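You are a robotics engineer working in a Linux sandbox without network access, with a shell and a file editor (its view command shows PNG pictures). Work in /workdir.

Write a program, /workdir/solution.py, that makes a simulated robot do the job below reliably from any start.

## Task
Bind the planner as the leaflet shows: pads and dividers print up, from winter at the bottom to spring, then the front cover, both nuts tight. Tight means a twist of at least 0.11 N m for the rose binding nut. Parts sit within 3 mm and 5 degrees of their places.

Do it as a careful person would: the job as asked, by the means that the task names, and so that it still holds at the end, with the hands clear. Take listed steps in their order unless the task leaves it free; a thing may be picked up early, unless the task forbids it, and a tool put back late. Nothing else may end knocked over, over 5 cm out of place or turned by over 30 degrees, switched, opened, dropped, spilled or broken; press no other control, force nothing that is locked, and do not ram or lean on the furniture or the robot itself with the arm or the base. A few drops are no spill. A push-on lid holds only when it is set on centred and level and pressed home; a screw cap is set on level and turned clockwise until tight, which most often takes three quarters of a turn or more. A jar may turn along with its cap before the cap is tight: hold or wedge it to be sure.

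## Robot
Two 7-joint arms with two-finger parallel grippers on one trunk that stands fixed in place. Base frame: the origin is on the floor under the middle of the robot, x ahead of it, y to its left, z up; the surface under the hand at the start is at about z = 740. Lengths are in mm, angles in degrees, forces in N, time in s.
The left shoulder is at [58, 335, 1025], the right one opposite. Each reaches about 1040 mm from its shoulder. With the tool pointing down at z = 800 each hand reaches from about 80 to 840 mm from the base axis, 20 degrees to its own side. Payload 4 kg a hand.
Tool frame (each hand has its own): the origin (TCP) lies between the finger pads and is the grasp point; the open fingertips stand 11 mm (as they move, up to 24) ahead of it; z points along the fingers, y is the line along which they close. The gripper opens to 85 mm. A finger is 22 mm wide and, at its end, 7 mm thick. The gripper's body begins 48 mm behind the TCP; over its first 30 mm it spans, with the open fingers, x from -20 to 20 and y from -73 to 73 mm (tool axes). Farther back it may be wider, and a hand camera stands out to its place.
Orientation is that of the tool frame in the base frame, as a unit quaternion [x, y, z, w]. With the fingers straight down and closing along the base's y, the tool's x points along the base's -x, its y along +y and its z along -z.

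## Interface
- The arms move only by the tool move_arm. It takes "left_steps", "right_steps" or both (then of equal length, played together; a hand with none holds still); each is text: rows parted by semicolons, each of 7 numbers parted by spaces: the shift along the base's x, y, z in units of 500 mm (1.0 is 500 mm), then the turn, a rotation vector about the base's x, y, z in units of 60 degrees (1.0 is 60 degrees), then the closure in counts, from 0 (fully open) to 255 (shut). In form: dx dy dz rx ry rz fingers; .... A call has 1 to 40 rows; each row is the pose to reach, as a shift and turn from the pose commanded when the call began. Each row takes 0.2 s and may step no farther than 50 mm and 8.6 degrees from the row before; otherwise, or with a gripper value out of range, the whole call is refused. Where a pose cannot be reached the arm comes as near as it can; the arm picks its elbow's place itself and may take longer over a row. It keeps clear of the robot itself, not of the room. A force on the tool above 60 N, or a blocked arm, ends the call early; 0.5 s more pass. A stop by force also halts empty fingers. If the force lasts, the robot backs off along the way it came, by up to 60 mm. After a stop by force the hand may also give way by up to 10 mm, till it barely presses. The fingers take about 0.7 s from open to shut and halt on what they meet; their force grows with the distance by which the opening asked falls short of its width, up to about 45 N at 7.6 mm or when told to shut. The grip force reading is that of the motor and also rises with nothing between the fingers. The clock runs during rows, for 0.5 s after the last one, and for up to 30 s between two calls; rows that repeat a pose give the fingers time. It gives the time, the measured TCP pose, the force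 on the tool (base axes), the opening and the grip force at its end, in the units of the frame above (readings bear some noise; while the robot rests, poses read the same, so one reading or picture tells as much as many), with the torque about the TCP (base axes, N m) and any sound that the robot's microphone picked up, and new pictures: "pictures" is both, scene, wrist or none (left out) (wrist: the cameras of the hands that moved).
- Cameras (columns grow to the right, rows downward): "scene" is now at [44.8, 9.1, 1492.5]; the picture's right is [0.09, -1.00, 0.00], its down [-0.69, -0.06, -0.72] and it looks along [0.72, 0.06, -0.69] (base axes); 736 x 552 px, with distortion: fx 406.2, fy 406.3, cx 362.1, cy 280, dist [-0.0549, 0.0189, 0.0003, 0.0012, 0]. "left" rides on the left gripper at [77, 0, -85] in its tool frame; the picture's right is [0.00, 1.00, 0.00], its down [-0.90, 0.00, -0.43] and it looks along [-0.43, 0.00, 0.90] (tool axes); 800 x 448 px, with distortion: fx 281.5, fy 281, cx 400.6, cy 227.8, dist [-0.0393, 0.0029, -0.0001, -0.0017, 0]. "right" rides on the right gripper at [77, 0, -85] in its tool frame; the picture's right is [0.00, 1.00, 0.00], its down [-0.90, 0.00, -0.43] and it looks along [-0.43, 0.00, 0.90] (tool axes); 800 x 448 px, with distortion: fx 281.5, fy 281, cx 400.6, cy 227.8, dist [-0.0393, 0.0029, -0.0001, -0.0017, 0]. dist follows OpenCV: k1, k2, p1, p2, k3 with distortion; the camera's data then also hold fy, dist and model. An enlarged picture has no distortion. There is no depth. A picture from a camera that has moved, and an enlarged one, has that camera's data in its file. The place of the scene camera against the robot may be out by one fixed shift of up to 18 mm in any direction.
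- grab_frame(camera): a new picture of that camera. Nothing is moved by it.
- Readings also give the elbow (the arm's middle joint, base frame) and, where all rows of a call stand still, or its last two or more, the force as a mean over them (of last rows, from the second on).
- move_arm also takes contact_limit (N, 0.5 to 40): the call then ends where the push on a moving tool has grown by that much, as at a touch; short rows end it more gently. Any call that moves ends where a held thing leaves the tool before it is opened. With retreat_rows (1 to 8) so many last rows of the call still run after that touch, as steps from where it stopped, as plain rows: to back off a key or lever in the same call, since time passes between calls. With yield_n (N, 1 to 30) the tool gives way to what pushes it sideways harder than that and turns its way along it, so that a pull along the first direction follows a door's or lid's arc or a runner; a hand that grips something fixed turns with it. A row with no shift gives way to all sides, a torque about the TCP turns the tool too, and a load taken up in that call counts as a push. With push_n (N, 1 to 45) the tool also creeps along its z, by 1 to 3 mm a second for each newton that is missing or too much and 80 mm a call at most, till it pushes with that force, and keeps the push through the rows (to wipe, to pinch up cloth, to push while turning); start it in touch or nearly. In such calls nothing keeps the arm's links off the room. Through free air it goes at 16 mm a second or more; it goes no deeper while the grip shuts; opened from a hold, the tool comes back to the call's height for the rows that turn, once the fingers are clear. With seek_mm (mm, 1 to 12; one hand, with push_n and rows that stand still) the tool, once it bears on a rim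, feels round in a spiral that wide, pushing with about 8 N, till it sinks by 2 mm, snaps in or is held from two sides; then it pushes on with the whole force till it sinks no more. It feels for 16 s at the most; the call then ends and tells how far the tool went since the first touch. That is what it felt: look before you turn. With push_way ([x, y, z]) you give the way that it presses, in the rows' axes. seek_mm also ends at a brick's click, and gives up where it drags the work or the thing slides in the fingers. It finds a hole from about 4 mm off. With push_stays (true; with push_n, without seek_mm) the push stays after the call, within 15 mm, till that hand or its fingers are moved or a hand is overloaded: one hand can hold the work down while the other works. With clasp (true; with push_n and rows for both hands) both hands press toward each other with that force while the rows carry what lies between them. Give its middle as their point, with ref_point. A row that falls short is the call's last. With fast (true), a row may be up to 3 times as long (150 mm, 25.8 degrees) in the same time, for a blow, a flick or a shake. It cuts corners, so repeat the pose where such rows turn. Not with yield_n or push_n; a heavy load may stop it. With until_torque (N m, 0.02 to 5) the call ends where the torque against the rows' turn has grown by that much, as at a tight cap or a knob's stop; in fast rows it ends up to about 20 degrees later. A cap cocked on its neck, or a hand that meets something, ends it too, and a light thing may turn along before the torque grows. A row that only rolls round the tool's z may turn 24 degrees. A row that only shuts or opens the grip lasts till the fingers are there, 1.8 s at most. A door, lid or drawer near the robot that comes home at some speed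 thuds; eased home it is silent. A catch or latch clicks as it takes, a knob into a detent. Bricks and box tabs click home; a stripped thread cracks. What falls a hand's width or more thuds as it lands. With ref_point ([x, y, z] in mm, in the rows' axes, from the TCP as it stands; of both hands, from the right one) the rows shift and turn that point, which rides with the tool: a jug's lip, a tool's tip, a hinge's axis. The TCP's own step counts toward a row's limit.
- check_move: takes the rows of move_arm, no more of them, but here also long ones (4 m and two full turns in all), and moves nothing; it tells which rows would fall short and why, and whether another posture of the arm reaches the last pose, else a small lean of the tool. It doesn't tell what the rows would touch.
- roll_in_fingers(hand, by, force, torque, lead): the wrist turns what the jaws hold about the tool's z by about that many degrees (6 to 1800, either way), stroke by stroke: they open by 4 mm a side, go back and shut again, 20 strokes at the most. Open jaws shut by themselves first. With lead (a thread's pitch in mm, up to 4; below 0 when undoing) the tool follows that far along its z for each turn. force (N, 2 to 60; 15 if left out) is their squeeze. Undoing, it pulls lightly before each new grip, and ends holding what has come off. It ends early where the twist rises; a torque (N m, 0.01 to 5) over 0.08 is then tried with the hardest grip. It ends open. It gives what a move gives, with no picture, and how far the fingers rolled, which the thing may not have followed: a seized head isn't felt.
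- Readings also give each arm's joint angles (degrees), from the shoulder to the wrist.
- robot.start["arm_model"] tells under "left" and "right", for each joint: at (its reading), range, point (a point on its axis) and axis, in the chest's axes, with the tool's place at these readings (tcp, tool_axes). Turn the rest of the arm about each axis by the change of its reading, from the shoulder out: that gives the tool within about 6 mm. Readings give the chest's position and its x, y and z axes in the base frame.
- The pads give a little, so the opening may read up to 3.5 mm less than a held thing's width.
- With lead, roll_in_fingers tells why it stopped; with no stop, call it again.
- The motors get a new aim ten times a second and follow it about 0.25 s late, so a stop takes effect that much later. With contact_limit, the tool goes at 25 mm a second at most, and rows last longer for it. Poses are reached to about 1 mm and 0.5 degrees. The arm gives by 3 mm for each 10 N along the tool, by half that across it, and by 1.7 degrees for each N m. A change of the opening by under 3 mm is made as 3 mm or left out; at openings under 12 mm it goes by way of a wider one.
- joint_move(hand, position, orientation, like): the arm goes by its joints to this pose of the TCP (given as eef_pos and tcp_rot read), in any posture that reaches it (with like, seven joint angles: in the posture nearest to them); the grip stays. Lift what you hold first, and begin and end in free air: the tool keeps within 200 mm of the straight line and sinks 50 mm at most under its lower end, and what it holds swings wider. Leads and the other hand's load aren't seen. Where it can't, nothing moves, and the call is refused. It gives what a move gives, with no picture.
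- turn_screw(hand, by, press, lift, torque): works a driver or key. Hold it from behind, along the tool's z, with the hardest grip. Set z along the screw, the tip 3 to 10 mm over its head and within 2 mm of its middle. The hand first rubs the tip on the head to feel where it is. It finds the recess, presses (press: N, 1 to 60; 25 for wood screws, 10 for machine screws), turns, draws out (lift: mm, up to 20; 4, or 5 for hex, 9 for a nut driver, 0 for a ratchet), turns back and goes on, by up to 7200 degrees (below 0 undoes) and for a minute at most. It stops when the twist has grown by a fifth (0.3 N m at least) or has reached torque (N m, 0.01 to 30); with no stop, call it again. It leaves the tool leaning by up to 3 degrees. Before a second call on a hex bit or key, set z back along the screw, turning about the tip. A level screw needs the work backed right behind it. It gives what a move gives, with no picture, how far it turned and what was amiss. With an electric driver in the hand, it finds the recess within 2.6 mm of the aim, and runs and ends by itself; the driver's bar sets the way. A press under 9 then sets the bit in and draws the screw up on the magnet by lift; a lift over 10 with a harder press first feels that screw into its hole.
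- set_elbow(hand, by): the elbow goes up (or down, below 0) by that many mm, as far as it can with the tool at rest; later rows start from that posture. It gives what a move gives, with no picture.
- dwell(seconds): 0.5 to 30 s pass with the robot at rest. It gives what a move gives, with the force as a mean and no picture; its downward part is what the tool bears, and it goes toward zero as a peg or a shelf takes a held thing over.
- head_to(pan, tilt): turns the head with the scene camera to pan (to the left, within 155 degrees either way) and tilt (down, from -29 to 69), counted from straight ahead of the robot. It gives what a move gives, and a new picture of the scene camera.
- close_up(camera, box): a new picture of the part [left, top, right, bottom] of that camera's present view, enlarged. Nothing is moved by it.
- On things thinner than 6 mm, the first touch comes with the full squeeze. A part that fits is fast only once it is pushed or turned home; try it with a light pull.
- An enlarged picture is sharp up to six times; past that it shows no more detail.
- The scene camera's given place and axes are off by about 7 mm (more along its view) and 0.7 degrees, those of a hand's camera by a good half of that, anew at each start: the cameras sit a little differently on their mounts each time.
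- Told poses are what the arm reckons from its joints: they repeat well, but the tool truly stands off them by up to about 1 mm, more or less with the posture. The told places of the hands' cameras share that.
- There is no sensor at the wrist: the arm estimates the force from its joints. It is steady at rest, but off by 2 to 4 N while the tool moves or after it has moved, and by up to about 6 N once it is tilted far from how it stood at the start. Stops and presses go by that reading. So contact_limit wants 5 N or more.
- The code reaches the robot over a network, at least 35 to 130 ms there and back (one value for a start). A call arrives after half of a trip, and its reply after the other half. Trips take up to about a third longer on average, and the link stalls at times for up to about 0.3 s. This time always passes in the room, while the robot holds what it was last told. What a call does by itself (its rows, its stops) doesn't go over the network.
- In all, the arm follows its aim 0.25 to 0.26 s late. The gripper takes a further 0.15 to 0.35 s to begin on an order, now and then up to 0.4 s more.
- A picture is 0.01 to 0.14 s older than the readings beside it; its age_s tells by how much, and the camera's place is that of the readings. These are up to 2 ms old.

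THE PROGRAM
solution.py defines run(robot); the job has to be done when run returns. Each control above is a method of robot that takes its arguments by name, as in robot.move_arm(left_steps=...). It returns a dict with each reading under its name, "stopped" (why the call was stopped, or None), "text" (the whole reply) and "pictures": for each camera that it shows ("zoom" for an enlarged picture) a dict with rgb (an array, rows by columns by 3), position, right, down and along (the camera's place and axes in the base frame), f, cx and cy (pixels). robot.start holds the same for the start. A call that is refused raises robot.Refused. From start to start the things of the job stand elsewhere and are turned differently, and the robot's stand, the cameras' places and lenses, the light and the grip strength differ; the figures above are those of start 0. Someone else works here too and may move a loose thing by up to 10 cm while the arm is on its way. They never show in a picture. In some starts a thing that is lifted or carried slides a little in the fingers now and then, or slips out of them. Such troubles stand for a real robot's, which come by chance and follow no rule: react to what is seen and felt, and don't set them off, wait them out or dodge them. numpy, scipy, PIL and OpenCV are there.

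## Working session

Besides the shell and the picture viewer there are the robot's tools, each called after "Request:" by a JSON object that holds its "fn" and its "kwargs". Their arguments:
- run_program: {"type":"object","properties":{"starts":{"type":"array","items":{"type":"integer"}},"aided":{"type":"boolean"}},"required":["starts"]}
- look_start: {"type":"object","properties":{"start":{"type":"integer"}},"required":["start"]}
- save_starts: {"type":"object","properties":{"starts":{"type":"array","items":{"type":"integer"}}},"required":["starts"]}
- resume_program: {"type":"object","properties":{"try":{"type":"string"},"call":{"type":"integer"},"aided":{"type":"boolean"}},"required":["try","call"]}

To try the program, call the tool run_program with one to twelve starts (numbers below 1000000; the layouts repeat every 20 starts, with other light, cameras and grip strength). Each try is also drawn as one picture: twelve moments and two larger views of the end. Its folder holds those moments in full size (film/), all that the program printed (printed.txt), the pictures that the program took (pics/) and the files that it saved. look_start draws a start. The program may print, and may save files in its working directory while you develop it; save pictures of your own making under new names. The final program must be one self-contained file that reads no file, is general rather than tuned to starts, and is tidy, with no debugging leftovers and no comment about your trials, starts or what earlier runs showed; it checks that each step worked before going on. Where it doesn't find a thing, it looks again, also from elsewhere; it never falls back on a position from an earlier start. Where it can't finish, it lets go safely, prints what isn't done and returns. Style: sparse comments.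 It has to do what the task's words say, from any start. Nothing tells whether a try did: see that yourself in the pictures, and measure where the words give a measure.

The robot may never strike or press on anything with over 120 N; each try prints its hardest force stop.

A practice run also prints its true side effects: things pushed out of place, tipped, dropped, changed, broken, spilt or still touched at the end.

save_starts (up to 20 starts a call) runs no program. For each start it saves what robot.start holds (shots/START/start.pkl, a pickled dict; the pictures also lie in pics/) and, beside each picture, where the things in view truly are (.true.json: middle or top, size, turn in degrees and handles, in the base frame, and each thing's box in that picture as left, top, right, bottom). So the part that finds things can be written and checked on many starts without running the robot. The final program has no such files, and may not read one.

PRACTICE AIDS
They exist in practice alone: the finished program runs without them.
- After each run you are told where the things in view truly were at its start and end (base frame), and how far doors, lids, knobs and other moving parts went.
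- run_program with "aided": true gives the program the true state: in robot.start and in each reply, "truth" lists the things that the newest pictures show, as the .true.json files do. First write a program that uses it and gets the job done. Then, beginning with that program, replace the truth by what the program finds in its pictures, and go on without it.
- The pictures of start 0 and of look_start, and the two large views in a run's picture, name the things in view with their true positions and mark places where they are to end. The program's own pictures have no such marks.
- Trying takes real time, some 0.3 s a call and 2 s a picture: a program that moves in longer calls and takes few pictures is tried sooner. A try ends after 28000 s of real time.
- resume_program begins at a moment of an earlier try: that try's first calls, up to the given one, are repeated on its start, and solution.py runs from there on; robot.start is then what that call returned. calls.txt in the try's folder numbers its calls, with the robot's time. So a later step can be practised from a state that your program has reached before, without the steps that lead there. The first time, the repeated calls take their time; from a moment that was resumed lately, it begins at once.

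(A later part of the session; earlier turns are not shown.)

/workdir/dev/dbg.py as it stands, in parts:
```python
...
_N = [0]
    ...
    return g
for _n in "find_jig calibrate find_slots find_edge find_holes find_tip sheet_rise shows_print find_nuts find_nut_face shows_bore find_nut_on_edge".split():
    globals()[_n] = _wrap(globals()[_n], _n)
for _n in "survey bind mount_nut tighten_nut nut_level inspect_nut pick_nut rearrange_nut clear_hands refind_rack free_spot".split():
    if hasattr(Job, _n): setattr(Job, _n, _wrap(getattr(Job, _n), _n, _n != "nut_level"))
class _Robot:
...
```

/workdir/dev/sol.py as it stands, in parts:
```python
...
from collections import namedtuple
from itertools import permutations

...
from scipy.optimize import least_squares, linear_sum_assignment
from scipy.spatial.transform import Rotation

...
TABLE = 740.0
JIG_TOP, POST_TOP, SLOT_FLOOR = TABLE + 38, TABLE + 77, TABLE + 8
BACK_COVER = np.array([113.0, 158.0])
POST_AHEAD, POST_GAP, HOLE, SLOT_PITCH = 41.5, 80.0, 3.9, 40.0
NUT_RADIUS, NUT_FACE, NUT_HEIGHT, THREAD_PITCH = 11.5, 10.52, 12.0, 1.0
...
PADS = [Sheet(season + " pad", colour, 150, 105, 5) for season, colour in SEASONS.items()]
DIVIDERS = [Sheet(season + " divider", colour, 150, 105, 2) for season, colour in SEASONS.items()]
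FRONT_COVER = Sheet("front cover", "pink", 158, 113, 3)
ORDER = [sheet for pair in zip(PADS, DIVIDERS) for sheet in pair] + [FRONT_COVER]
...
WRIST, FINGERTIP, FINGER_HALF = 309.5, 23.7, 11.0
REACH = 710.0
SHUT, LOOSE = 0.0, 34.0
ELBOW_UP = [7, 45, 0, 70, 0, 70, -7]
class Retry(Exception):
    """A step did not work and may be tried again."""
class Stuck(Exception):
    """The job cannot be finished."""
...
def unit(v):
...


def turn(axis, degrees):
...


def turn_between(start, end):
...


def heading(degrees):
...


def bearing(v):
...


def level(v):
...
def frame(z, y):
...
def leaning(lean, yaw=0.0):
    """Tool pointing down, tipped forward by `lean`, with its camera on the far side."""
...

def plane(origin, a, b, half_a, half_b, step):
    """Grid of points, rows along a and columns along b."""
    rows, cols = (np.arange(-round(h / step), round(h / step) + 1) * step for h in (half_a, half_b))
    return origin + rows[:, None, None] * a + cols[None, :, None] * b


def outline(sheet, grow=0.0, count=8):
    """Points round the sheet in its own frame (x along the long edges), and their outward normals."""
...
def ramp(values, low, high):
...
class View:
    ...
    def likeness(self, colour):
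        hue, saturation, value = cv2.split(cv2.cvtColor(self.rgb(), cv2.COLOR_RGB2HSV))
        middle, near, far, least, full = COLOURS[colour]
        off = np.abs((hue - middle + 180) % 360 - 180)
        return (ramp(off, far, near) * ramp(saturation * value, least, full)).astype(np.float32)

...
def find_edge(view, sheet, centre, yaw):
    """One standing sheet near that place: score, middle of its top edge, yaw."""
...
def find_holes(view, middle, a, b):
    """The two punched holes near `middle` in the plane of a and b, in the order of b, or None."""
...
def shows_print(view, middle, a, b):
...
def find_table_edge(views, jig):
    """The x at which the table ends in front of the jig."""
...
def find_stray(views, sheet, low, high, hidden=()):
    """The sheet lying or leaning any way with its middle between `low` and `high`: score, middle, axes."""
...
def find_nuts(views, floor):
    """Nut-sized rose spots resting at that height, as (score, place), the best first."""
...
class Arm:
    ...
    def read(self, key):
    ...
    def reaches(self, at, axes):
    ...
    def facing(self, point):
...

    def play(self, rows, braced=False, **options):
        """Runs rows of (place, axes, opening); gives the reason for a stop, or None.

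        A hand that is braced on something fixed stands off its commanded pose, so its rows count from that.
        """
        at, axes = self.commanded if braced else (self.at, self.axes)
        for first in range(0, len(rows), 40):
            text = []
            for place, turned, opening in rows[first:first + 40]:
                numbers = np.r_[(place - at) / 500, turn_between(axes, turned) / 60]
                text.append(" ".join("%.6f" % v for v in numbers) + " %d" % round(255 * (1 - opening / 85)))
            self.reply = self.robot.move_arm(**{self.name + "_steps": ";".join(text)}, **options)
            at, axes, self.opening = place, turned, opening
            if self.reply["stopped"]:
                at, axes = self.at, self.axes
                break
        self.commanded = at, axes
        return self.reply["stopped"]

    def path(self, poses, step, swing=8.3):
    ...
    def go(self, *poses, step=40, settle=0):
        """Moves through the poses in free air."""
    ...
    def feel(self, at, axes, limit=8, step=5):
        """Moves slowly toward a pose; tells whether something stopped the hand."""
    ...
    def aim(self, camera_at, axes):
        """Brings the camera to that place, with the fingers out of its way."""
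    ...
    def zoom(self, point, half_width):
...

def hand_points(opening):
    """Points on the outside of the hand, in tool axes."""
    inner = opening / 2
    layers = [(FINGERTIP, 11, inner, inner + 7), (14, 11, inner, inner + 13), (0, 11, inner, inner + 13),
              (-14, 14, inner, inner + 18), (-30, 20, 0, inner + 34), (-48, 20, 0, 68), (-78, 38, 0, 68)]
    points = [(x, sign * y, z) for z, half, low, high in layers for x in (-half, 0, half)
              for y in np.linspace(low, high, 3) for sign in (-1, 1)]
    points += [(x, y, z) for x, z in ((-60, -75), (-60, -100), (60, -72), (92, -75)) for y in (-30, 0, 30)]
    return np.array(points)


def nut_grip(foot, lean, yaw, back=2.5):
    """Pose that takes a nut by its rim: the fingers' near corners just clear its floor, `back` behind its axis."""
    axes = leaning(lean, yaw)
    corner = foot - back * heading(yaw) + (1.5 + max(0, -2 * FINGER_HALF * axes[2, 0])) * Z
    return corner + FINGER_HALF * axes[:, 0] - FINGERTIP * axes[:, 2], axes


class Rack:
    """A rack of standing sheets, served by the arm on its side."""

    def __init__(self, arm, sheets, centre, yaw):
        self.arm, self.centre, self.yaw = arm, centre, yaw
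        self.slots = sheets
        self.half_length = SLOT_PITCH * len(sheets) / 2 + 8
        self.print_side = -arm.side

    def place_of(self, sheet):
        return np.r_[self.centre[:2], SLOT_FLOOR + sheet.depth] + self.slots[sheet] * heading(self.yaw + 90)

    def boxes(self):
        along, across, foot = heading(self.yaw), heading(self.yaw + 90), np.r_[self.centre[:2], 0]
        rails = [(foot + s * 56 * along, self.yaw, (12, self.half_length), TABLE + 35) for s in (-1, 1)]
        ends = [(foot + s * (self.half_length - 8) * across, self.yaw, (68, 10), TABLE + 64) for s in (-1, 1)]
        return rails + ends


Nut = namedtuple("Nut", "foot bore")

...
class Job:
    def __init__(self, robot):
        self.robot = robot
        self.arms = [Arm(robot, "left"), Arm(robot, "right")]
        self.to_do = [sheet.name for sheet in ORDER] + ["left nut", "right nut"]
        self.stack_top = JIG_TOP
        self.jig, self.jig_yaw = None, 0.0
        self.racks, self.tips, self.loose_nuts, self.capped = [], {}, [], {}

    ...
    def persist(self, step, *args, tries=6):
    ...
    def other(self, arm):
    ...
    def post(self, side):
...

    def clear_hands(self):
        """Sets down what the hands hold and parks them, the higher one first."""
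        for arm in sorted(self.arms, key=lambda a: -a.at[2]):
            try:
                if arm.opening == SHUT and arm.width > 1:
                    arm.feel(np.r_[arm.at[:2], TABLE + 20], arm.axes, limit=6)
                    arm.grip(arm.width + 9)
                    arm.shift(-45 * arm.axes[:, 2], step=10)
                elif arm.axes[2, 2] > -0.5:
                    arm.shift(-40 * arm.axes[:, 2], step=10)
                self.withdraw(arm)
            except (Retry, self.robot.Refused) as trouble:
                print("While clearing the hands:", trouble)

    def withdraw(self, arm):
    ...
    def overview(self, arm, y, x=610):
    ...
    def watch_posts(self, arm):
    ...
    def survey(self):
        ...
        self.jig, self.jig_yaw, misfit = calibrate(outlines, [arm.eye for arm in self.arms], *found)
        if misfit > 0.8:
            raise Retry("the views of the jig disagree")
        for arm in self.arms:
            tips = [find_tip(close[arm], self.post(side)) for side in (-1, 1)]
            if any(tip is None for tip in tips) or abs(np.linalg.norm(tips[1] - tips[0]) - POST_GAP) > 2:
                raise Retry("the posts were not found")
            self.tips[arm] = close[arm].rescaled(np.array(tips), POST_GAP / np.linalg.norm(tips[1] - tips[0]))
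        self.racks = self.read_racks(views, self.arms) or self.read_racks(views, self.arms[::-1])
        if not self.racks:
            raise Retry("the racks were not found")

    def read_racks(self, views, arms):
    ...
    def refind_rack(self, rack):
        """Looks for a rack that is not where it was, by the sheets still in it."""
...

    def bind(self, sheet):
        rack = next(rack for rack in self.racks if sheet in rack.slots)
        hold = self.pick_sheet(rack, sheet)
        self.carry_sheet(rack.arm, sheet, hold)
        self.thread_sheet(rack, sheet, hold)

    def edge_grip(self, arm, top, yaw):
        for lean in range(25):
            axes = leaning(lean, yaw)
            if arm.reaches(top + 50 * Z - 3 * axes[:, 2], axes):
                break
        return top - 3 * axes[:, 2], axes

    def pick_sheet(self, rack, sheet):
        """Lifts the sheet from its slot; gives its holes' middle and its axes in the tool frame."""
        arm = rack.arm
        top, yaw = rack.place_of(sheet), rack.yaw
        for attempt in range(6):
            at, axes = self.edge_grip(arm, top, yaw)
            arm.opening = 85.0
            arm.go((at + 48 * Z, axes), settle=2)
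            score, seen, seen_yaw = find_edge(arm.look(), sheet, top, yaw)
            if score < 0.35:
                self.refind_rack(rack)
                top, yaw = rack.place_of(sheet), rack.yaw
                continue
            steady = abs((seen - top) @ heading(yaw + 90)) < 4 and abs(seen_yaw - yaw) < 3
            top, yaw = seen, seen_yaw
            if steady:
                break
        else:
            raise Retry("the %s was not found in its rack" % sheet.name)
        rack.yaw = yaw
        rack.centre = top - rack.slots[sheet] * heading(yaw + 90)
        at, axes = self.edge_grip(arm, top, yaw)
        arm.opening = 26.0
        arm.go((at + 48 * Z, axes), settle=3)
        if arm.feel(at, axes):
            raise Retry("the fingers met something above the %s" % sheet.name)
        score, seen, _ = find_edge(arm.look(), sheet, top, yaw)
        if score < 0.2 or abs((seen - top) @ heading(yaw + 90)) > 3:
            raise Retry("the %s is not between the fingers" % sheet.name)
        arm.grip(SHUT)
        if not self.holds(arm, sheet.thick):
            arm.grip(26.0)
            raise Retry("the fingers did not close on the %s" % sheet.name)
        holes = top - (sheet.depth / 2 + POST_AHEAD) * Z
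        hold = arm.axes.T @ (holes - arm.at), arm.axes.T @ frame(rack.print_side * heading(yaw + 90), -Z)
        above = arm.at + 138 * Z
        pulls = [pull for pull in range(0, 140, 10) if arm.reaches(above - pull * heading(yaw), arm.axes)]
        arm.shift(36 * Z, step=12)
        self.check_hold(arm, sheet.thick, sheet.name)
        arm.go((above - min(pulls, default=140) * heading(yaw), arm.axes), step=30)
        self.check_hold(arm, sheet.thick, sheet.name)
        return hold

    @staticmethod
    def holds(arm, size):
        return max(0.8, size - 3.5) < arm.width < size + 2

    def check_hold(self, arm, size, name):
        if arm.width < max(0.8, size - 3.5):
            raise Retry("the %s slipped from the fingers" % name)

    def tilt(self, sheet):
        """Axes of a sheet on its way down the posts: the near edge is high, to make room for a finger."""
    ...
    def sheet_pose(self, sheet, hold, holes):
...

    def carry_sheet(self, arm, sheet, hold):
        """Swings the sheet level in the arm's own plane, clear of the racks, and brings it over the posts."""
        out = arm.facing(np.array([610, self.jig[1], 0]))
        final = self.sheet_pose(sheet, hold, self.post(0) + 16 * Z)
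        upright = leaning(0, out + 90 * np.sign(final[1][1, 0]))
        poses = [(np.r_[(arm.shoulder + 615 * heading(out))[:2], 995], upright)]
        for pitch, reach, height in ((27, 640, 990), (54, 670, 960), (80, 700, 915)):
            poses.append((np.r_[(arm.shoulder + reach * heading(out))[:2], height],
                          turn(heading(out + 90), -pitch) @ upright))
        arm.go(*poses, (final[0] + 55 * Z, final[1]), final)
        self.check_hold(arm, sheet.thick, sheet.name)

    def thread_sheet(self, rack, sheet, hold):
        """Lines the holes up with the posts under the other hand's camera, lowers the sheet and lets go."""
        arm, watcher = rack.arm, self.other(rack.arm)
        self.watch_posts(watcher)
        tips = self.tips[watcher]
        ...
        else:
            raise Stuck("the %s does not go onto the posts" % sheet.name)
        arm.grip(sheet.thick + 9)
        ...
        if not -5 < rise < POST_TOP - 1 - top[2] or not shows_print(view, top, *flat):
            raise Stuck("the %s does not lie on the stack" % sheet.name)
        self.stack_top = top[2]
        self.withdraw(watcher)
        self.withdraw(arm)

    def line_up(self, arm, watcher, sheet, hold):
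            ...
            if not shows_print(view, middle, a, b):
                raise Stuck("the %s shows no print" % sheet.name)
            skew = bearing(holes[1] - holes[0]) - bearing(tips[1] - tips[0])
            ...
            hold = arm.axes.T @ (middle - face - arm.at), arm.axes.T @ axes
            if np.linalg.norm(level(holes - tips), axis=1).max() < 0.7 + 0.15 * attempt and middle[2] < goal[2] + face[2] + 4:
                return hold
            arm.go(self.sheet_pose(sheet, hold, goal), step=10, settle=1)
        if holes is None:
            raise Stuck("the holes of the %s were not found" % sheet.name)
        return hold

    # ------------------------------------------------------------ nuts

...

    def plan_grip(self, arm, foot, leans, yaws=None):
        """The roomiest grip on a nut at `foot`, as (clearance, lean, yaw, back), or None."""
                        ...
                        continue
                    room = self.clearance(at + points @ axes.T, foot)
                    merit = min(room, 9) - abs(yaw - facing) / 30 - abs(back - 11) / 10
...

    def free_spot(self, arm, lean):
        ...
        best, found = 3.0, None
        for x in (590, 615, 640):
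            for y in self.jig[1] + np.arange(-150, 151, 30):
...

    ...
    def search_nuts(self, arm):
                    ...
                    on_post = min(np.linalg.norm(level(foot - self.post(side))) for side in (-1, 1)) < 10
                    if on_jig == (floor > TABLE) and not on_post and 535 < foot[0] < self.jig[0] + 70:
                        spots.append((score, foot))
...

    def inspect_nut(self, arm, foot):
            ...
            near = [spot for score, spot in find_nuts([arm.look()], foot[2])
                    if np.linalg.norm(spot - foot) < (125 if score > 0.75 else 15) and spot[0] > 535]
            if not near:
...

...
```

```bash
cd /workdir/dev; python3 - <<'E'
s=open('sol.py').read()
def rep(old,new,count=1):
    global s
    assert s.count(old)>=1, old
    assert count!=1 or s.count(old)==1, ('many',old)
    s=s.replace(old,new)
def between(a,b,new):
    global s
    i=s.index(a); j=s.index(b,i)
    s=s[:i]+new+s[j:]

rep("from scipy.spatial.transform import Rotation","from scipy.spatial.distance import cdist\nfrom scipy.spatial.transform import Rotation")
rep("SHUT, LOOSE = 0.0, 34.0","SHUT, AJAR, LOOSE = 0.0, 26.0, 34.0")
rep('''def plane(origin''','''def twist(axes):
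    """Bearing of the hand's camera once the tool is swung straight down."""
    return bearing(Rotation.align_vectors([-Z], [axes[:, 2]])[0].apply(axes[:, 0]))


def wrapped(degrees):
    return (degrees + 180) % 360 - 180


Box = namedtuple("Box", "centre axes half")


def block(centre, yaw, half_x, half_y, top):
    """A box that stands on the table."""
    return Box(np.r_[centre[:2], TABLE], turn(Z, yaw), np.array([half_x, half_y, top - TABLE]))


def clearance(points, boxes):
    """Least distance of the points from the boxes; below zero if one lies inside."""
    least = np.inf
    for box in boxes:
        gaps = np.abs((points - box.centre) @ box.axes) - box.half
        least = min(least, (np.linalg.norm(np.maximum(gaps, 0), axis=-1) + np.minimum(gaps.max(-1), 0)).min())
    return least


def plane(origin''')
rep("        off = np.abs((hue - middle + 180) % 360 - 180)\n        return (ramp(off, far, near)","        return (ramp(np.abs(wrapped(hue - middle)), far, near)")
rep("ramp(saturation * value, least, full)).astype(np.float32)","ramp(saturation * value, least, full)).astype(np.float32)")

rep('''    def play(self, rows''','''    def hanging(self, at, yaw, least=0):
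        """Tool axes pointing down with the camera toward `yaw`, tipped outward as far as the reach needs."""
        for lean in range(least, 45, 2):
            axes = turn(heading(self.facing(at) + 90), -lean) @ leaning(0, yaw)
            if self.reaches(at, axes):
                break
        return axes

    def steps(self, rows, at, axes):
        text = []
        for place, turned, opening in rows:
            numbers = np.r_[(place - at) / 500, turn_between(axes, turned) / 60]
            text.append(" ".join("%.6f" % v for v in numbers) + " %d" % round(255 * (1 - opening / 85)))
        return {self.name + "_steps": ";".join(text)}

    def can_follow(self, poses):
        rows = self.path(poses, 150, 30)
        try:
            return "fall short" not in self.robot.check_move(**self.steps(rows, self.at, self.axes))["text"]
        except self.robot.Refused:
            return False

    def play(self, rows''')
between("            text = []\n            for place, turned, opening in rows[first","            if self.reply[\"stopped\"]:",
'''            part = rows[first:first + 40]
            self.reply = self.robot.move_arm(**self.steps(part, at, axes), **options)
            at, axes, self.opening = part[-1]
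''')
between("def hand_points(","def nut_grip(",'''def hand_points(opening):
    """Points on the outside of the hand and wrist, in tool axes."""
    inner = opening / 2
    layers = [(FINGERTIP, 11, inner, inner + 7), (14, 11, inner, inner + 13), (0, 11, inner, inner + 13),
              (-14, 14, inner, inner + 18), (-30, 20, 0, inner + 34), (-48, 20, 0, 68), (-78, 38, 0, 68)]
    layers += [(z, 45, 0, 45) for z in range(-110, -311, -40)]
    points = [(x, sign * y, z) for z, half, low, high in layers for x in np.linspace(-half, half, 5)
              for y in np.linspace(low, high, 4) for sign in (-1, 1)]
    points += [(x, y, z) for x, z in ((-60, -75), (-60, -100), (60, -72), (92, -75)) for y in (-30, 0, 30)]
    return np.array(points)


def face_grip(sheet, way, side):
    """The grip on the middle of an edge that points along `way`, in the sheet's own frame."""
    return -way * (np.array([sheet.length, sheet.depth, 0]) / 2 + 3), frame(way, side * Z)


def holding(sheet_pose, tool_pose):
    """A sheet's hold: the middle of its holes and its axes in the tool frame."""
    (middle, axes), (at, tool) = sheet_pose, tool_pose
    return tool.T @ (middle + POST_AHEAD * axes[:, 1] - at), tool.T @ axes


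def ready_to_thread(arm, sheet, hold):
    usual = holding((np.zeros(3), np.eye(3)), face_grip(sheet, Y, arm.side))
    return np.linalg.norm(hold[0] - usual[0]) < 5 and np.linalg.norm(turn_between(hold[1], usual[1])) < 5


''')
rep('''        self.print_side = -arm.side
''','')
between("        rails = [(foot + s * 56","Nut = namedtuple",'''        rails = [block(foot + s * 56 * along, self.yaw, 12, self.half_length, TABLE + 35) for s in (-1, 1)]
        ends = [block(foot + s * (self.half_length - 8) * across, self.yaw, 68, 10, TABLE + 64) for s in (-1, 1)]
        return rails + ends

    def box_of(self, sheet):
        top = self.place_of(sheet) + TAB * (sheet in DIVIDERS) * Z
        return block(top, self.yaw, sheet.length / 2, 4, top[2])


''')
rep("POST_AHEAD, POST_GAP, HOLE, SLOT_PITCH = 41.5, 80.0, 3.9, 40.0","POST_AHEAD, POST_GAP, HOLE, TAB, SLOT_PITCH = 41.5, 80.0, 3.9, 14.0, 40.0")
rep('''        self.jig, self.jig_yaw = None, 0.0
        self.racks, self.tips, self.loose_nuts, self.capped = [], {}, [], {}''','''        self.jig, self.jig_yaw, self.edge = None, 0.0, None
        self.racks, self.tips, self.loose_nuts, self.capped = [], {}, [], {}
        self.lifted = set()''')
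rep('''    def clear_hands(self):''','''    def front(self, height):
        """The place above the middle of the free table between its edge and the jig."""
        return np.r_[self.jig[0] - 157, self.jig[1], height]

    def obstacles(self):
        """The jig, its posts, the racks and the sheets that still stand in them."""
        boxes = [block(self.jig, self.jig_yaw, 70, 93, self.stack_top), block(self.jig, self.jig_yaw, 12, 114, TABLE + 10)]
        boxes += [block(self.post(side), 0, 11, 11, max(POST_TOP, self.stack_top + NUT_HEIGHT)) for side in (-1, 1)]
        for rack in self.racks:
            boxes += rack.boxes() + [rack.box_of(sheet) for sheet in rack.slots if sheet not in self.lifted]
        return boxes

    def clear_hands(self):''')
rep('''                if arm.opening == SHUT and arm.width > 1:
                    arm.feel(np.r_[arm.at[:2], TABLE + 20], arm.axes, limit=6)''','''                if arm.opening == SHUT and arm.width > 1:
                    if arm.width < 8:
                        spot = self.front(995)
                        across = arm.facing(spot) + 90 * np.sign(twist(arm.axes) - arm.facing(spot))
                        arm.go((np.r_[arm.at[:2], 995], arm.axes), (spot, arm.hanging(spot, across, 20)))
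                    arm.feel(np.r_[arm.at[:2], TABLE + 20], arm.axes, limit=6)''')
rep('''        self.racks = self.read_racks(views, self.arms) or''','''        self.edge = find_table_edge(sum(views.values(), []), self.jig)
        self.racks = self.read_racks(views, self.arms) or''')

between("    def bind(self, sheet):","    def edge_grip(",'''    def bind(self, sheet):
        rack = next(rack for rack in self.racks if sheet in rack.slots)
        if sheet not in self.lifted or self.in_slot(rack, sheet):
            taken = rack.arm, self.pick_sheet(rack, sheet)
        else:
            taken = self.recover_sheet(sheet)
        if taken:
            self.carry_sheet(sheet, *taken)
            self.thread_sheet(sheet, *taken)
        self.stack_top += sheet.thick

    def in_slot(self, rack, sheet):
        arm, top = rack.arm, rack.place_of(sheet)
        arm.aim(np.r_[(top - 50 * heading(rack.yaw))[:2], 1100], leaning(28, rack.yaw))
        score, seen, _ = find_edge(arm.zoom(top, 190), sheet, top, rack.yaw)
        if score > 0.5 and abs((seen - top) @ heading(rack.yaw + 90)) < 6:
            return True
        self.withdraw(arm)
        return False

''')
rep('''            if score < 0.35:
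                self.refind_rack(rack)''','''            if score < 0.45:
                self.refind_rack(rack)''')
rep('''        else:
            raise Retry("the %s was not found in its rack" % sheet.name)''','''        else:
            self.lifted.add(sheet)
            raise Retry("the %s was not found in its rack" % sheet.name)''')
rep("arm.opening = 26.0","arm.opening = AJAR")
between("        arm.grip(SHUT)\n        if not self.holds(arm, sheet.thick):","        above = arm.at + 138",'''        self.lifted.add(sheet)
        self.pinch(arm, sheet)
        hold = holding((top - sheet.depth / 2 * Z, frame(-arm.side * heading(yaw + 90), -Z)), (arm.at, arm.axes))
''')
rep('''    @staticmethod
    def holds(''','''    def pinch(self, arm, sheet):
        arm.grip(SHUT)
        if not self.holds(arm, sheet.thick):
            arm.grip(AJAR)
            raise Retry("the fingers did not close on the %s" % sheet.name)

    @staticmethod
    def holds(''')
between("    def carry_sheet(","        self.watch_posts(watcher)",'''    def carry_sheet(self, sheet, arm, hold):
        """Takes the sheet low over the free table, swings it level in the arm's own plane and up to the posts."""
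        low = self.front(922)
        out, high = arm.facing(low), np.r_[low[:2], max(arm.at[2], low[2])]
        start, across = twist(arm.axes), out + 90 * arm.side
        stations = (high, start), (low, start), (low, (start + across) / 2), (low, across)
        arm.go(*((at, arm.hanging(at, yaw)) for at, yaw in stations), step=30)
        self.check_hold(arm, sheet.thick, sheet.name)
        poses = []
        for pitch, reach in ((27, 640), (54, 670), (80, 700)):
            at = low + max(0, reach - np.linalg.norm(level(low - arm.shoulder))) * heading(out)
            poses.append((at, turn(heading(out + 90), -pitch) @ leaning(0, across)))
        final = self.sheet_pose(sheet, hold, self.post(0) + 16 * Z)
        arm.go(*poses, (final[0] + 55 * Z, final[1]), final)
        self.check_hold(arm, sheet.thick, sheet.name)

    def thread_sheet(self, sheet, arm, hold):
        """Lines the holes up with the posts under the other hand's camera, lowers the sheet and lets go."""
        watcher = self.other(arm)
''')
rep('raise Stuck("the %s does not go onto the posts"','raise Retry("the %s does not go onto the posts"')
rep('''            raise Stuck("the %s does not lie on the stack" % sheet.name)
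        self.stack_top = top[2]
''','''            raise Retry("the %s does not lie on the stack" % sheet.name)
''')
rep('raise Stuck("the %s shows no print"','raise Retry("the %s shows no print"')
rep('raise Stuck("the holes of the %s were not found"','raise Retry("the holes of the %s were not found"')
rep('''            if np.linalg.norm(level(holes - tips), axis=1).max() < 0.7 + 0.15 * attempt and middle[2] < goal[2] + face[2] + 4:
''','''            centred = np.linalg.norm(level(holes - tips), axis=1).max() < 0.7 + 0.15 * attempt
            if centred and middle[2] < goal[2] + face[2] + 4:
''')

between("    # ------------------------------------------------------------ nuts","    def plan_grip(",'''    # ------------------------------------------------------------ a sheet that has slipped from the fingers

    def recover_sheet(self, sheet):
        """Takes the sheet up again; gives the arm and its hold, or None if it has dropped onto the posts."""
        for attempt in range(8):
            middle, axes = self.locate_sheet(sheet)
            seat = np.r_[self.jig[:2], self.stack_top + sheet.thick / 2]
            if np.linalg.norm(middle - seat) < 6 and abs(axes[2, 2]) > 0.997:
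                if self.read_sheet(sheet, middle, axes)[2, 2] < 0:
                    raise Stuck("the %s lies print down on the posts" % sheet.name)
                return None
            grip = self.plan_face_grip(sheet, middle, axes)
            if grip is None:
                self.drag_sheet(sheet, middle, axes)
                continue
            axes = self.read_sheet(sheet, middle, axes)
            arm, hold = self.lift_sheet(sheet, middle, axes, *grip)
            for handed in range(3):
                if ready_to_thread(arm, sheet, hold):
                    return arm, hold
                arm, hold = self.hand_over(sheet, arm, hold)
        raise Retry("the %s could not be taken up" % sheet.name)

    def locate_sheet(self, sheet):
        """Looks over the table; gives the sheet's middle and its axes, with z up and x along its long edges."""
        twins = [rack.box_of(other) for rack in self.racks for other in rack.slots
                 if other.colour == sheet.colour and other not in self.lifted]
        hidden = [box.centre + np.array(list(product((-1, 1), (-1, 1), (0, 1)))) * (box.half + 3) @ box.axes.T
                  for box in twins]
        low, high = np.r_[self.edge - 30, self.jig[1] - 480, TABLE - 2], self.jig + (110, 480, 110)
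        views = []
        for spots in (((45, 0), (165, 150), (65, 320)), ((130, -60), (60, 170), (150, 380))):
            for arm in self.arms:
                views += [self.overview(arm, self.jig[1] + arm.side * out, self.edge + x) for x, out in spots]
                self.withdraw(arm)
            score, middle, axes = find_stray(views, sheet, low, high, hidden)
            if score > 0.2:
                break
        else:
            raise Stuck("the %s is not on the table" % sheet.name)
        self.loose_nuts = [foot for score, foot in find_nuts(views, TABLE) if foot[0] > self.edge][:2]
        axes = frame(axes[:, 2] * np.sign(axes[2, 2]), axes[:, 1])
        if (middle + outline(sheet)[0] @ axes.T)[:, 2].max() < TABLE + sheet.thick + 6:
            return np.r_[middle[:2], TABLE + sheet.thick / 2], turn(Z, bearing(axes[:, 0]))
        return middle - sheet.thick / 2 * axes[2, 2] * axes[:, 2], axes

    def read_sheet(self, sheet, middle, axes):
        """The same axes, turned so that y points to the holes and z out of the printed face."""
        for aside in (0, 70, -70, -400):
            spot = middle + 300 * level(axes[:, 2]) + aside * Y * (-1 if axes[1, 2] < 0 else 1)
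            arm = self.arms[int(spot[1] < self.jig[1])]
            self.overview(arm, np.clip(spot[1], self.jig[1] - 400, self.jig[1] + 400), np.clip(spot[0], 540, 700))
            view = arm.zoom(middle, 190)
            self.withdraw(arm)
            up = axes[:, 2] * np.sign((view.at - middle) @ axes[:, 2])
            for a in (axes[:, 1], -axes[:, 1]):
                expected = middle + POST_AHEAD * a + sheet.thick / 2 * up
                holes = find_holes(view, expected, a, np.cross(up, a))
                if holes is not None and np.linalg.norm(np.cross(holes.mean(0) - expected, unit(view.at - expected))) < 8:
                    return frame(up if shows_print(view, expected, a, np.cross(up, a)) else -up, a)
        raise Retry("the holes of the %s were not found" % sheet.name)

    def plan_face_grip(self, sheet, middle, axes):
        """A grip on the sheet's faces that has room and is in reach, as (arm, place, axes), or None."""
        boxes = self.obstacles() + [Box(middle, axes, np.array([sheet.length, sheet.depth, sheet.thick]) / 2),
                                    Box(np.r_[self.edge + 500, 0, TABLE - 100], np.eye(3), np.array([500, 2000, 100]))]
        hand, options = hand_points(LOOSE), []
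        for (point, normal), skew, side in product(zip(*outline(sheet, count=5)), (0, -22, 22, -45, 45), (-1, 1)):
            way = turn(Z, skew) @ -normal
            point = point + (3 - abs(skew) / 9) * normal
            at, tool = middle + axes @ point, axes @ frame(way, side * Z)
            if tool[2, 2] > 0.3 or abs(at[1] - WRIST * tool[1, 2] - self.jig[1]) > 430:
                continue
            if np.any(np.abs(point + 14 * way)[:2] > (sheet.length / 2 - 7, sheet.depth / 2 - 7)):
                continue
            approach = at + np.array([0 * Z, -20 * tool[:, 2], -45 * tool[:, 2], 50 * Z - 45 * tool[:, 2]])
            room = clearance(approach[:, None] + hand @ tool.T, boxes)
            for arm in self.arms if room > 3 else ():
                across = abs(wrapped(bearing(tool[:, 2]) - arm.facing(at))) * np.linalg.norm(tool[:2, 2])
                roll = abs(wrapped(twist(tool) - arm.facing(at)))
                if across < 60 and roll < 140 and arm.reaches(at, tool):
                    off_middle = np.linalg.norm(np.cross(point, way))
                    options.append((min(room, 9) - off_middle / 12 - across / 15 - roll / 90, arm, at, tool))
        for _, arm, at, tool in sorted(options, key=lambda option: -option[0])[:25]:
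            if arm.can_follow(self.way_to_grip(arm, sheet, middle, axes, at, tool) + [(at, tool)]):
                return arm, at, tool
        return None

    def way_from_grip(self, arm, sheet, middle, axes, at, tool):
        """Poses that lift the gripped sheet clear and let it hang over the free table."""
        held, centre = tool.T @ (middle - at), self.front(950)
        out = arm.facing(centre)
        turned = turn(Z, out - bearing(tool[:, 2])) @ tool if tool[2, 2] > -0.7 else tool
        ahead = centre + max(0, 720 - np.linalg.norm(level(centre - arm.shoulder))) * heading(out) * (tool[2, 2] > -0.7)
        load = np.r_[hand_points(10) @ tool.T, middle - at + outline(sheet)[0] @ axes.T]
        for rise in range(90, 230, 20):
            if clearance(np.linspace(at + rise * Z, ahead - tool @ held, 8)[:, None] + load, self.obstacles()) > 20:
                break
        down = arm.hanging(centre + 70 * Z, twist(turned), 10)
        return [(at + rise * Z, tool), (ahead - turned @ held, turned), (centre - down @ held, down)]

    def way_to_grip(self, arm, sheet, middle, axes, at, tool):
        (up, _), ahead, hung = self.way_from_grip(arm, sheet, middle, axes, at, tool)
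        return [hung, ahead, (up - 45 * tool[:, 2], tool), (at - 45 * tool[:, 2], tool)]

    def lift_sheet(self, sheet, middle, axes, arm, at, tool):
        arm.opening = LOOSE
        for pose in self.way_to_grip(arm, sheet, middle, axes, at, tool):
            arm.go(pose, settle=1)
        if arm.feel(at, tool) and np.linalg.norm(arm.at - at) > 5:
            raise Retry("the fingers met something beside the %s" % sheet.name)
        self.pinch(arm, sheet)
        hold = holding((middle, axes), (arm.at, arm.axes))
        arm.go(*self.way_from_grip(arm, sheet, middle, axes, at, tool), step=25)
        self.check_hold(arm, sheet.thick, sheet.name)
        return arm, hold

    def hand_over(self, sheet, giver, hold):
        """Passes the sheet to the other hand, which takes the edge opposite the holes if that is free."""
        taker = self.other(giver)
        given = POST_AHEAD * Y - hold[1].T @ hold[0], hold[1].T
        for way in (Y, X, -X, -Y):
            taken = face_grip(sheet, way, taker.side)
            angle = wrapped(bearing(way) - bearing(given[1][:, 2]))
            hands = [at + hand_points(AJAR) @ axes.T for at, axes in (given, taken)]
            if abs(angle) > 60 and cdist(*hands).min() > 20:
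                break
        pointing = turn(X, -giver.side * abs(angle) / 2) @ -Z
        axes = frame(giver.side * np.sign(angle) * X, pointing) @ frame(Z, unit(level(given[1][:, 2]))).T
        middle = self.front(np.interp(abs(angle), (90, 180), (900, 980)))
        (at, tool), (to, other_tool) = ((middle + axes @ at, axes @ tool) for at, tool in (given, taken))
        between = giver.hanging(middle + 70 * Z, (twist(giver.axes) + twist(tool)) / 2)
        giver.go((middle + 20 * Z + between @ given[1].T @ given[0], between), step=25)
        giver.go((at, tool), step=25, settle=1)
        self.check_hold(giver, sheet.thick, sheet.name)
        taker.opening = AJAR
        taker.go((to - 90 * other_tool[:, 2], other_tool), (to - 35 * other_tool[:, 2], other_tool), settle=1)
        if taker.feel(to, other_tool) and np.linalg.norm(taker.at - to) > 3:
            raise Retry("the hands did not meet on the %s" % sheet.name)
        self.pinch(taker, sheet)
        giver.grip(AJAR)
        giver.shift(-90 * tool[:, 2], step=20)
        self.withdraw(giver)
        return taker, holding((np.zeros(3), np.eye(3)), taken)

    def drag_risk(self, rim, normals, shift):
        """How hard a sheet with that rim would run into things, or sweep a nut off the table."""
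        boxes, swept = self.obstacles(), rim + np.linspace(0, 1, 17)[:, None, None] * shift
        risk = 3 * max(0, min(0, clearance(rim, boxes)) - clearance(swept, boxes) - 2)
        for foot in self.loose_nuts:
            hits = (np.linalg.norm(level(swept - foot), axis=2) < NUT_RADIUS + 4) & (swept[..., 2] < foot[2] + NUT_HEIGHT)
            hits = np.any(hits & (normals @ shift > 0), 1)
            if hits.any():
                pushed = (1 - np.argmax(hits) / 16) * shift
                lost = foot[0] + pushed[0] < min(foot[0], self.edge + 35)
                risk += np.linalg.norm(pushed) / 6 + 100 * lost + 2 * max(0, 25 - clearance(foot + pushed + Z, boxes))
        return risk

    def plan_drag(self, sheet, middle, axes):
        """The shift that brings a flat sheet to overhang the table's edge, or a raised one off what it rests on."""
        goal, flat = self.edge + 20, middle[2] < TABLE + sheet.thick and axes[2, 2] > 0.9999
        rim, normals = (part @ axes.T for part in outline(sheet))
        lying = np.c_[rim[:, :2], np.full(len(rim), TABLE + 2)]
        best, plan = np.inf, None
        for way in map(heading, range(0, 360, 15)):
            to_edge = (goal - middle[0]) / min(way[0], -0.01)
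            for length in (to_edge, 30, 60, 90, 120, 150):
                end = middle + length * way
                nearest = goal if flat else min(middle[0] + 1, self.edge + 65)
                if not 4 < length < 200 or end[0] < nearest - 2:
                    continue
                cost = self.drag_risk(middle + rim, normals, length * way) + length / 40 + abs(end[1] - self.jig[1]) / 30
                cost += self.drag_risk(level(end) + lying, normals, (goal - end[0]) * X) / 3 + (end[0] - goal) / 20
                cost += max(0, 4 - clearance(level(end) + lying, self.obstacles())) + 5 * (end[0] > goal + 1)
                if not flat:
                    cost -= min(length * (0.5 + 0.5 * way @ unit(level(axes[:, 2]) + 1e-6)), 80) / 4
                if cost < best:
                    best, plan = cost, length * way
        if best > 90:
            raise Stuck("there is no way to slide the %s clear" % sheet.name)
        return plan

    def drag_sheet(self, sheet, middle, axes):
        """Slides the sheet under the shut fingertips."""
        shift = self.plan_drag(sheet, middle, axes)
        downhill = unit(np.cross(axes[:, 2], np.cross(axes[:, 2], Z)) + 1e-9) * (axes[2, 2] < 0.9999)
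        spot = middle + sheet.thick / 2 * Z + 25 * downhill * (middle[0] > self.edge + 50)
        hand, options = hand_points(0), []
        boxes = self.obstacles() + [Box(middle, axes, np.array([sheet.length, sheet.depth, sheet.thick]) / 2)]
        for arm, swing in product(self.arms, range(-90, 91, 30)):
            tool = arm.hanging(spot + 60 * Z, arm.facing(spot) + swing)
            at = spot - FINGERTIP * tool[:, 2]
            room = min(clearance(at + hand[hand[:, 2] < -20] @ tool.T, boxes),
                       clearance(np.linspace(at, at + shift, 8)[:, None] + hand[hand[:, 2] < 0] @ tool.T, boxes[:-1]))
            options.append((min(room, 20) - abs(swing) / 30 - np.linalg.norm(at - arm.shoulder) / 100, arm, at, tool))
        _, arm, at, tool = max(options, key=lambda option: option[0])
        arm.opening = SHUT
        arm.go((np.r_[at[:2], max(at[2] + 60, 930)], tool), (at + 25 * Z, tool), settle=2)
        arm.feel(at - 8 * Z, tool, limit=6)
        arm.play(arm.path([(arm.at, tool)] * 3 + [(arm.at + shift, tool)], 4), push_n=8, push_way=[0, 0, -1])
        arm.shift(40 * Z, step=15)
        self.withdraw(arm)

    # ------------------------------------------------------------ nuts

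    def room(self, points, foot):
        """Least distance of the points from whatever stands round a nut at `foot`."""
        nuts = [block(nut, 0, 11, 11, nut[2] + 20) for nut in self.loose_nuts if np.linalg.norm(nut - foot) > 15]
        return clearance(points, [box for box in self.obstacles() + nuts if TABLE + box.half[2] > foot[2] + 2])

''')
rep("self.clearance(","self.room(",0)
rep("from itertools import permutations","from itertools import permutations, product")
rep("for x in (590, 615, 640):","for x in self.edge + np.array([65, 90, 115]):")
rep("and 535 < foot[0] < self.jig[0] + 70:","and self.edge < foot[0] < self.jig[0] + 70:")
rep("and spot[0] > 535]","and spot[0] > self.edge]")
open('sol.py','w').write(s)
E
python3 -c "import sol"; wc -l sol.py; awk 'length>120 {print FILENAME": "FNR": "length}' sol.py; python3 -c "import scipy; print(scipy.__version__)"; grep -h "= find_edge" ../runs/012_start[01]/printed.txt ../runs/014_start*/printed.txt ../runs/013*/printed.txt| awk '{print $3}' | tr -d '(,' | sort -n | head -8
```

```text
1476 sol.py
sol.py: 208: 122
sol.py: 751: 123
sol.py: 1076: 122
sol.py: 1168: 122
sol.py: 1189: 121
1.16.1
0.02
0.03
0.03
0.03
0.03
0.04
0.50
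0.51
```

```bash
cd /workdir/dev; for r in ../runs/01[2-4]_start* ../runs/011*; do awk -v r=$r '/^## (bind|drop)/{n=$0; k=0} /= find_edge/{k++; s=$3; gsub(/[(,]/,"",s); if (s+0<0.63 && s+0>0.1) print r, n, k, s}' $r/printed.txt; done | grep -v "012_start5 ## bind (front"
cat > e10.py <<'E'


ROWS = {}
def arm_drop(job, robot, plan):
    """plan: sheet index -> row of the carry at which the fingers open"""
    carry = Job.carry_sheet
    def carry_sheet(self, sheet, arm, hold):
        row = plan.pop(ORDER.index(sheet), None)
        if row is None: return carry(self, sheet, arm, hold)
        play, left = arm.play, [row]
        def cut(rows, *a, **k):
            n = left[0]; left[0] -= len(rows)
            if n >= len(rows): return play(rows, *a, **k)
            print("## DROP", sheet.name, "row", row, "at", rows[n][0])
            play(rows[:n] + [(p, r, 30) for p, r, _ in rows[n:n + 3]])
            raise Retry("dropped on purpose")
        arm.play = cut
        try: carry(self, sheet, arm, hold)
        finally: arm.play = play
    Job.carry_sheet = carry_sheet
    locate = Job.locate_sheet
    def locate_sheet(self, sheet):
        r = locate(self, sheet)
        name = 'planner front cover' if sheet is FRONT_COVER else sheet.colour + (' page pad' if sheet in PADS else ' tab divider')
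        print("## located", r[0], "tilt %.0f yaw %.0f" % (np.degrees(np.arccos(min(1, r[1][2, 2]))), bearing(r[1][:, 0]) % 180), "nuts", self.loose_nuts,
              "TRUTH", [(t["centre"], t["yaw"], t["tilt"]) for t in robot.truth or [] if t["name"] in (name, "rose binding nut")])
        return r
    Job.locate_sheet = locate_sheet
def run(robot):
    robot = _Robot(robot)
    job = Job(robot)
    rng = np.random.default_rng(int(abs(robot.start["left_eef_pos"][0] * 10)) + SEED)
    arm_drop(job, robot, PLAN or {k: int(rng.integers(0, 36)) for k in range(9)})
    try:
        job.persist(job.survey)
        for sheet in ORDER[:COUNT]:
            job.persist(job.bind, sheet)
            job.to_do.remove(sheet.name)
        print("## ALL DONE")
    except Stuck as e:
        print("Stopped:", e)
    finally: print(" " * 2500)
E
python3 - <<'E'
s=open('/workdir/dev/dbg.py').read()
s=s.replace("find_nut_on_edge\".split()","find_nut_on_edge find_stray find_table_edge\".split()")
s=s.replace("refind_rack free_spot\"","refind_rack free_spot in_slot read_sheet plan_face_grip lift_sheet hand_over plan_drag\"")
s=s.replace("""            if h:
""","""            if n == "check_move": print("%3d check" % _N[0], h, r["text"][:200].replace("\\n", " "))
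            elif h:
""")
open('/workdir/dev/dbg.py','w').write(s)
E
(cat sol.py dbg.py e10.py; echo 'SEED, COUNT, PLAN = 0, 2, {0: 22, 1: 12}') > ../solution.py
```

```text
../runs/012_start0 ## bind (autumn pad) 1 0.51
../runs/012_start0 ## bind (autumn pad) 2 0.60
../runs/012_start0 ## bind (autumn divider) 1 0.59
../runs/012_start0 ## bind (summer divider) 1 0.62
../runs/012_start1 ## bind (winter pad) 1 0.62
../runs/012_start1 ## bind (winter pad) 2 0.54
../runs/012_start1 ## bind (autumn divider) 2 0.61
../runs/012_start5 ## bind (autumn divider) 1 0.59
../runs/012_start5 ## bind (summer divider) 1 0.61
../runs/014_start11 ## drop summer pad 2 1 0.50
../runs/014_start11 ## drop summer pad 2 2 0.57
../runs/014_start11 ## drop winter pad 14 2 0.57
../runs/014_start16 ## drop summer pad 1 2 0.60
../runs/014_start16 ## drop winter divider 4 2 0.62
../runs/014_start16 ## drop autumn divider 13 2 0.62
../runs/014_start9 ## drop summer divider 1 1 0.62
```

Request:
{"fn": "run_program", "kwargs": {"starts": [12], "aided": true}}

```text
start 12: the program ran to its end; ended at 377 s after 216 calls; force stops 3, the hardest at 63 N; side effects: plan winter tab is still touched; picture: runs/015_start12/film.png
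truly, at the start (base frame, mm): blue page pad middle [757.0, -281.0, 800.0], turned -3.0 degrees; blue tab divider middle [689.0, 331.0, 807.0], turned -157.0 degrees; orange page pad middle [761.0, -201.0, 800.0], turned -3.0 degrees; orange tab divider middle [737.0, 221.0, 807.0], turned -157.0 degrees; yellow page pad middle [755.0, -321.0, 800.0], turned -3.0 degrees; yellow tab divider middle [674.0, 368.0, 807.0], turned -157.0 degrees; green page pad middle [759.0, -241.0, 800.0], turned -3.0 degrees; green tab divider middle [721.0, 258.0, 807.0], turned -157.0 degrees; planner front cover middle [705.0, 295.0, 804.0], turned -157.0 degrees; rose binding nut middle [600.0, 141.0, 746.0], turned -86.0 degrees; rose binding nut middle [619.0, -149.0, 746.0], turned 23.0 degrees; teal earbud case middle [605.0, 610.0, 752.0], turned -20.0 degrees; pink travel mouse middle [620.0, 695.0, 755.0], turned -4.0 degrees; orange battery case middle [700.0, 620.0, 750.0], turned -10.0 degrees; pad rack middle [758.0, -261.0, 771.0], turned -93.0 degrees; grey action camera middle [732.0, 704.0, 761.0], turned 5.0 degrees
truly, at the end (base frame, mm): blue page pad middle [764.0, 20.0, 780.0], turned -90.0 degrees; blue tab divider middle [679.0, 85.0, 930.0], turned -109.0 degrees; orange page pad middle [761.0, -201.0, 800.0], turned -3.0 degrees; orange tab divider middle [738.0, 220.0, 807.0], turned -156.0 degrees; yellow page pad middle [755.0, -321.0, 800.0], turned -3.0 degrees; yellow tab divider middle [674.0, 367.0, 807.0], turned -156.0 degrees; green page pad middle [759.0, -241.0, 800.0], turned -3.0 degrees; green tab divider middle [722.0, 257.0, 807.0], turned -156.0 degrees; planner front cover middle [706.0, 294.0, 804.0], turned -156.0 degrees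; rose binding nut middle [600.0, 141.0, 746.0], turned -86.0 degrees; rose binding nut middle [619.0, -149.0, 746.0], turned 23.0 degrees; planner back cover middle [765.0, 20.0, 796.0], turned -90.0 degrees; tab rack middle [706.0, 294.0, 771.0], turned -66.0 degrees; planner leaflet middle [1008.0, -18.0, 873.0], turned -86.0 degrees; pad rack middle [758.0, -261.0, 771.0], turned -93.0 degrees; teal earbud case middle [605.0, 610.0, 752.0], turned -20.0 degrees
```

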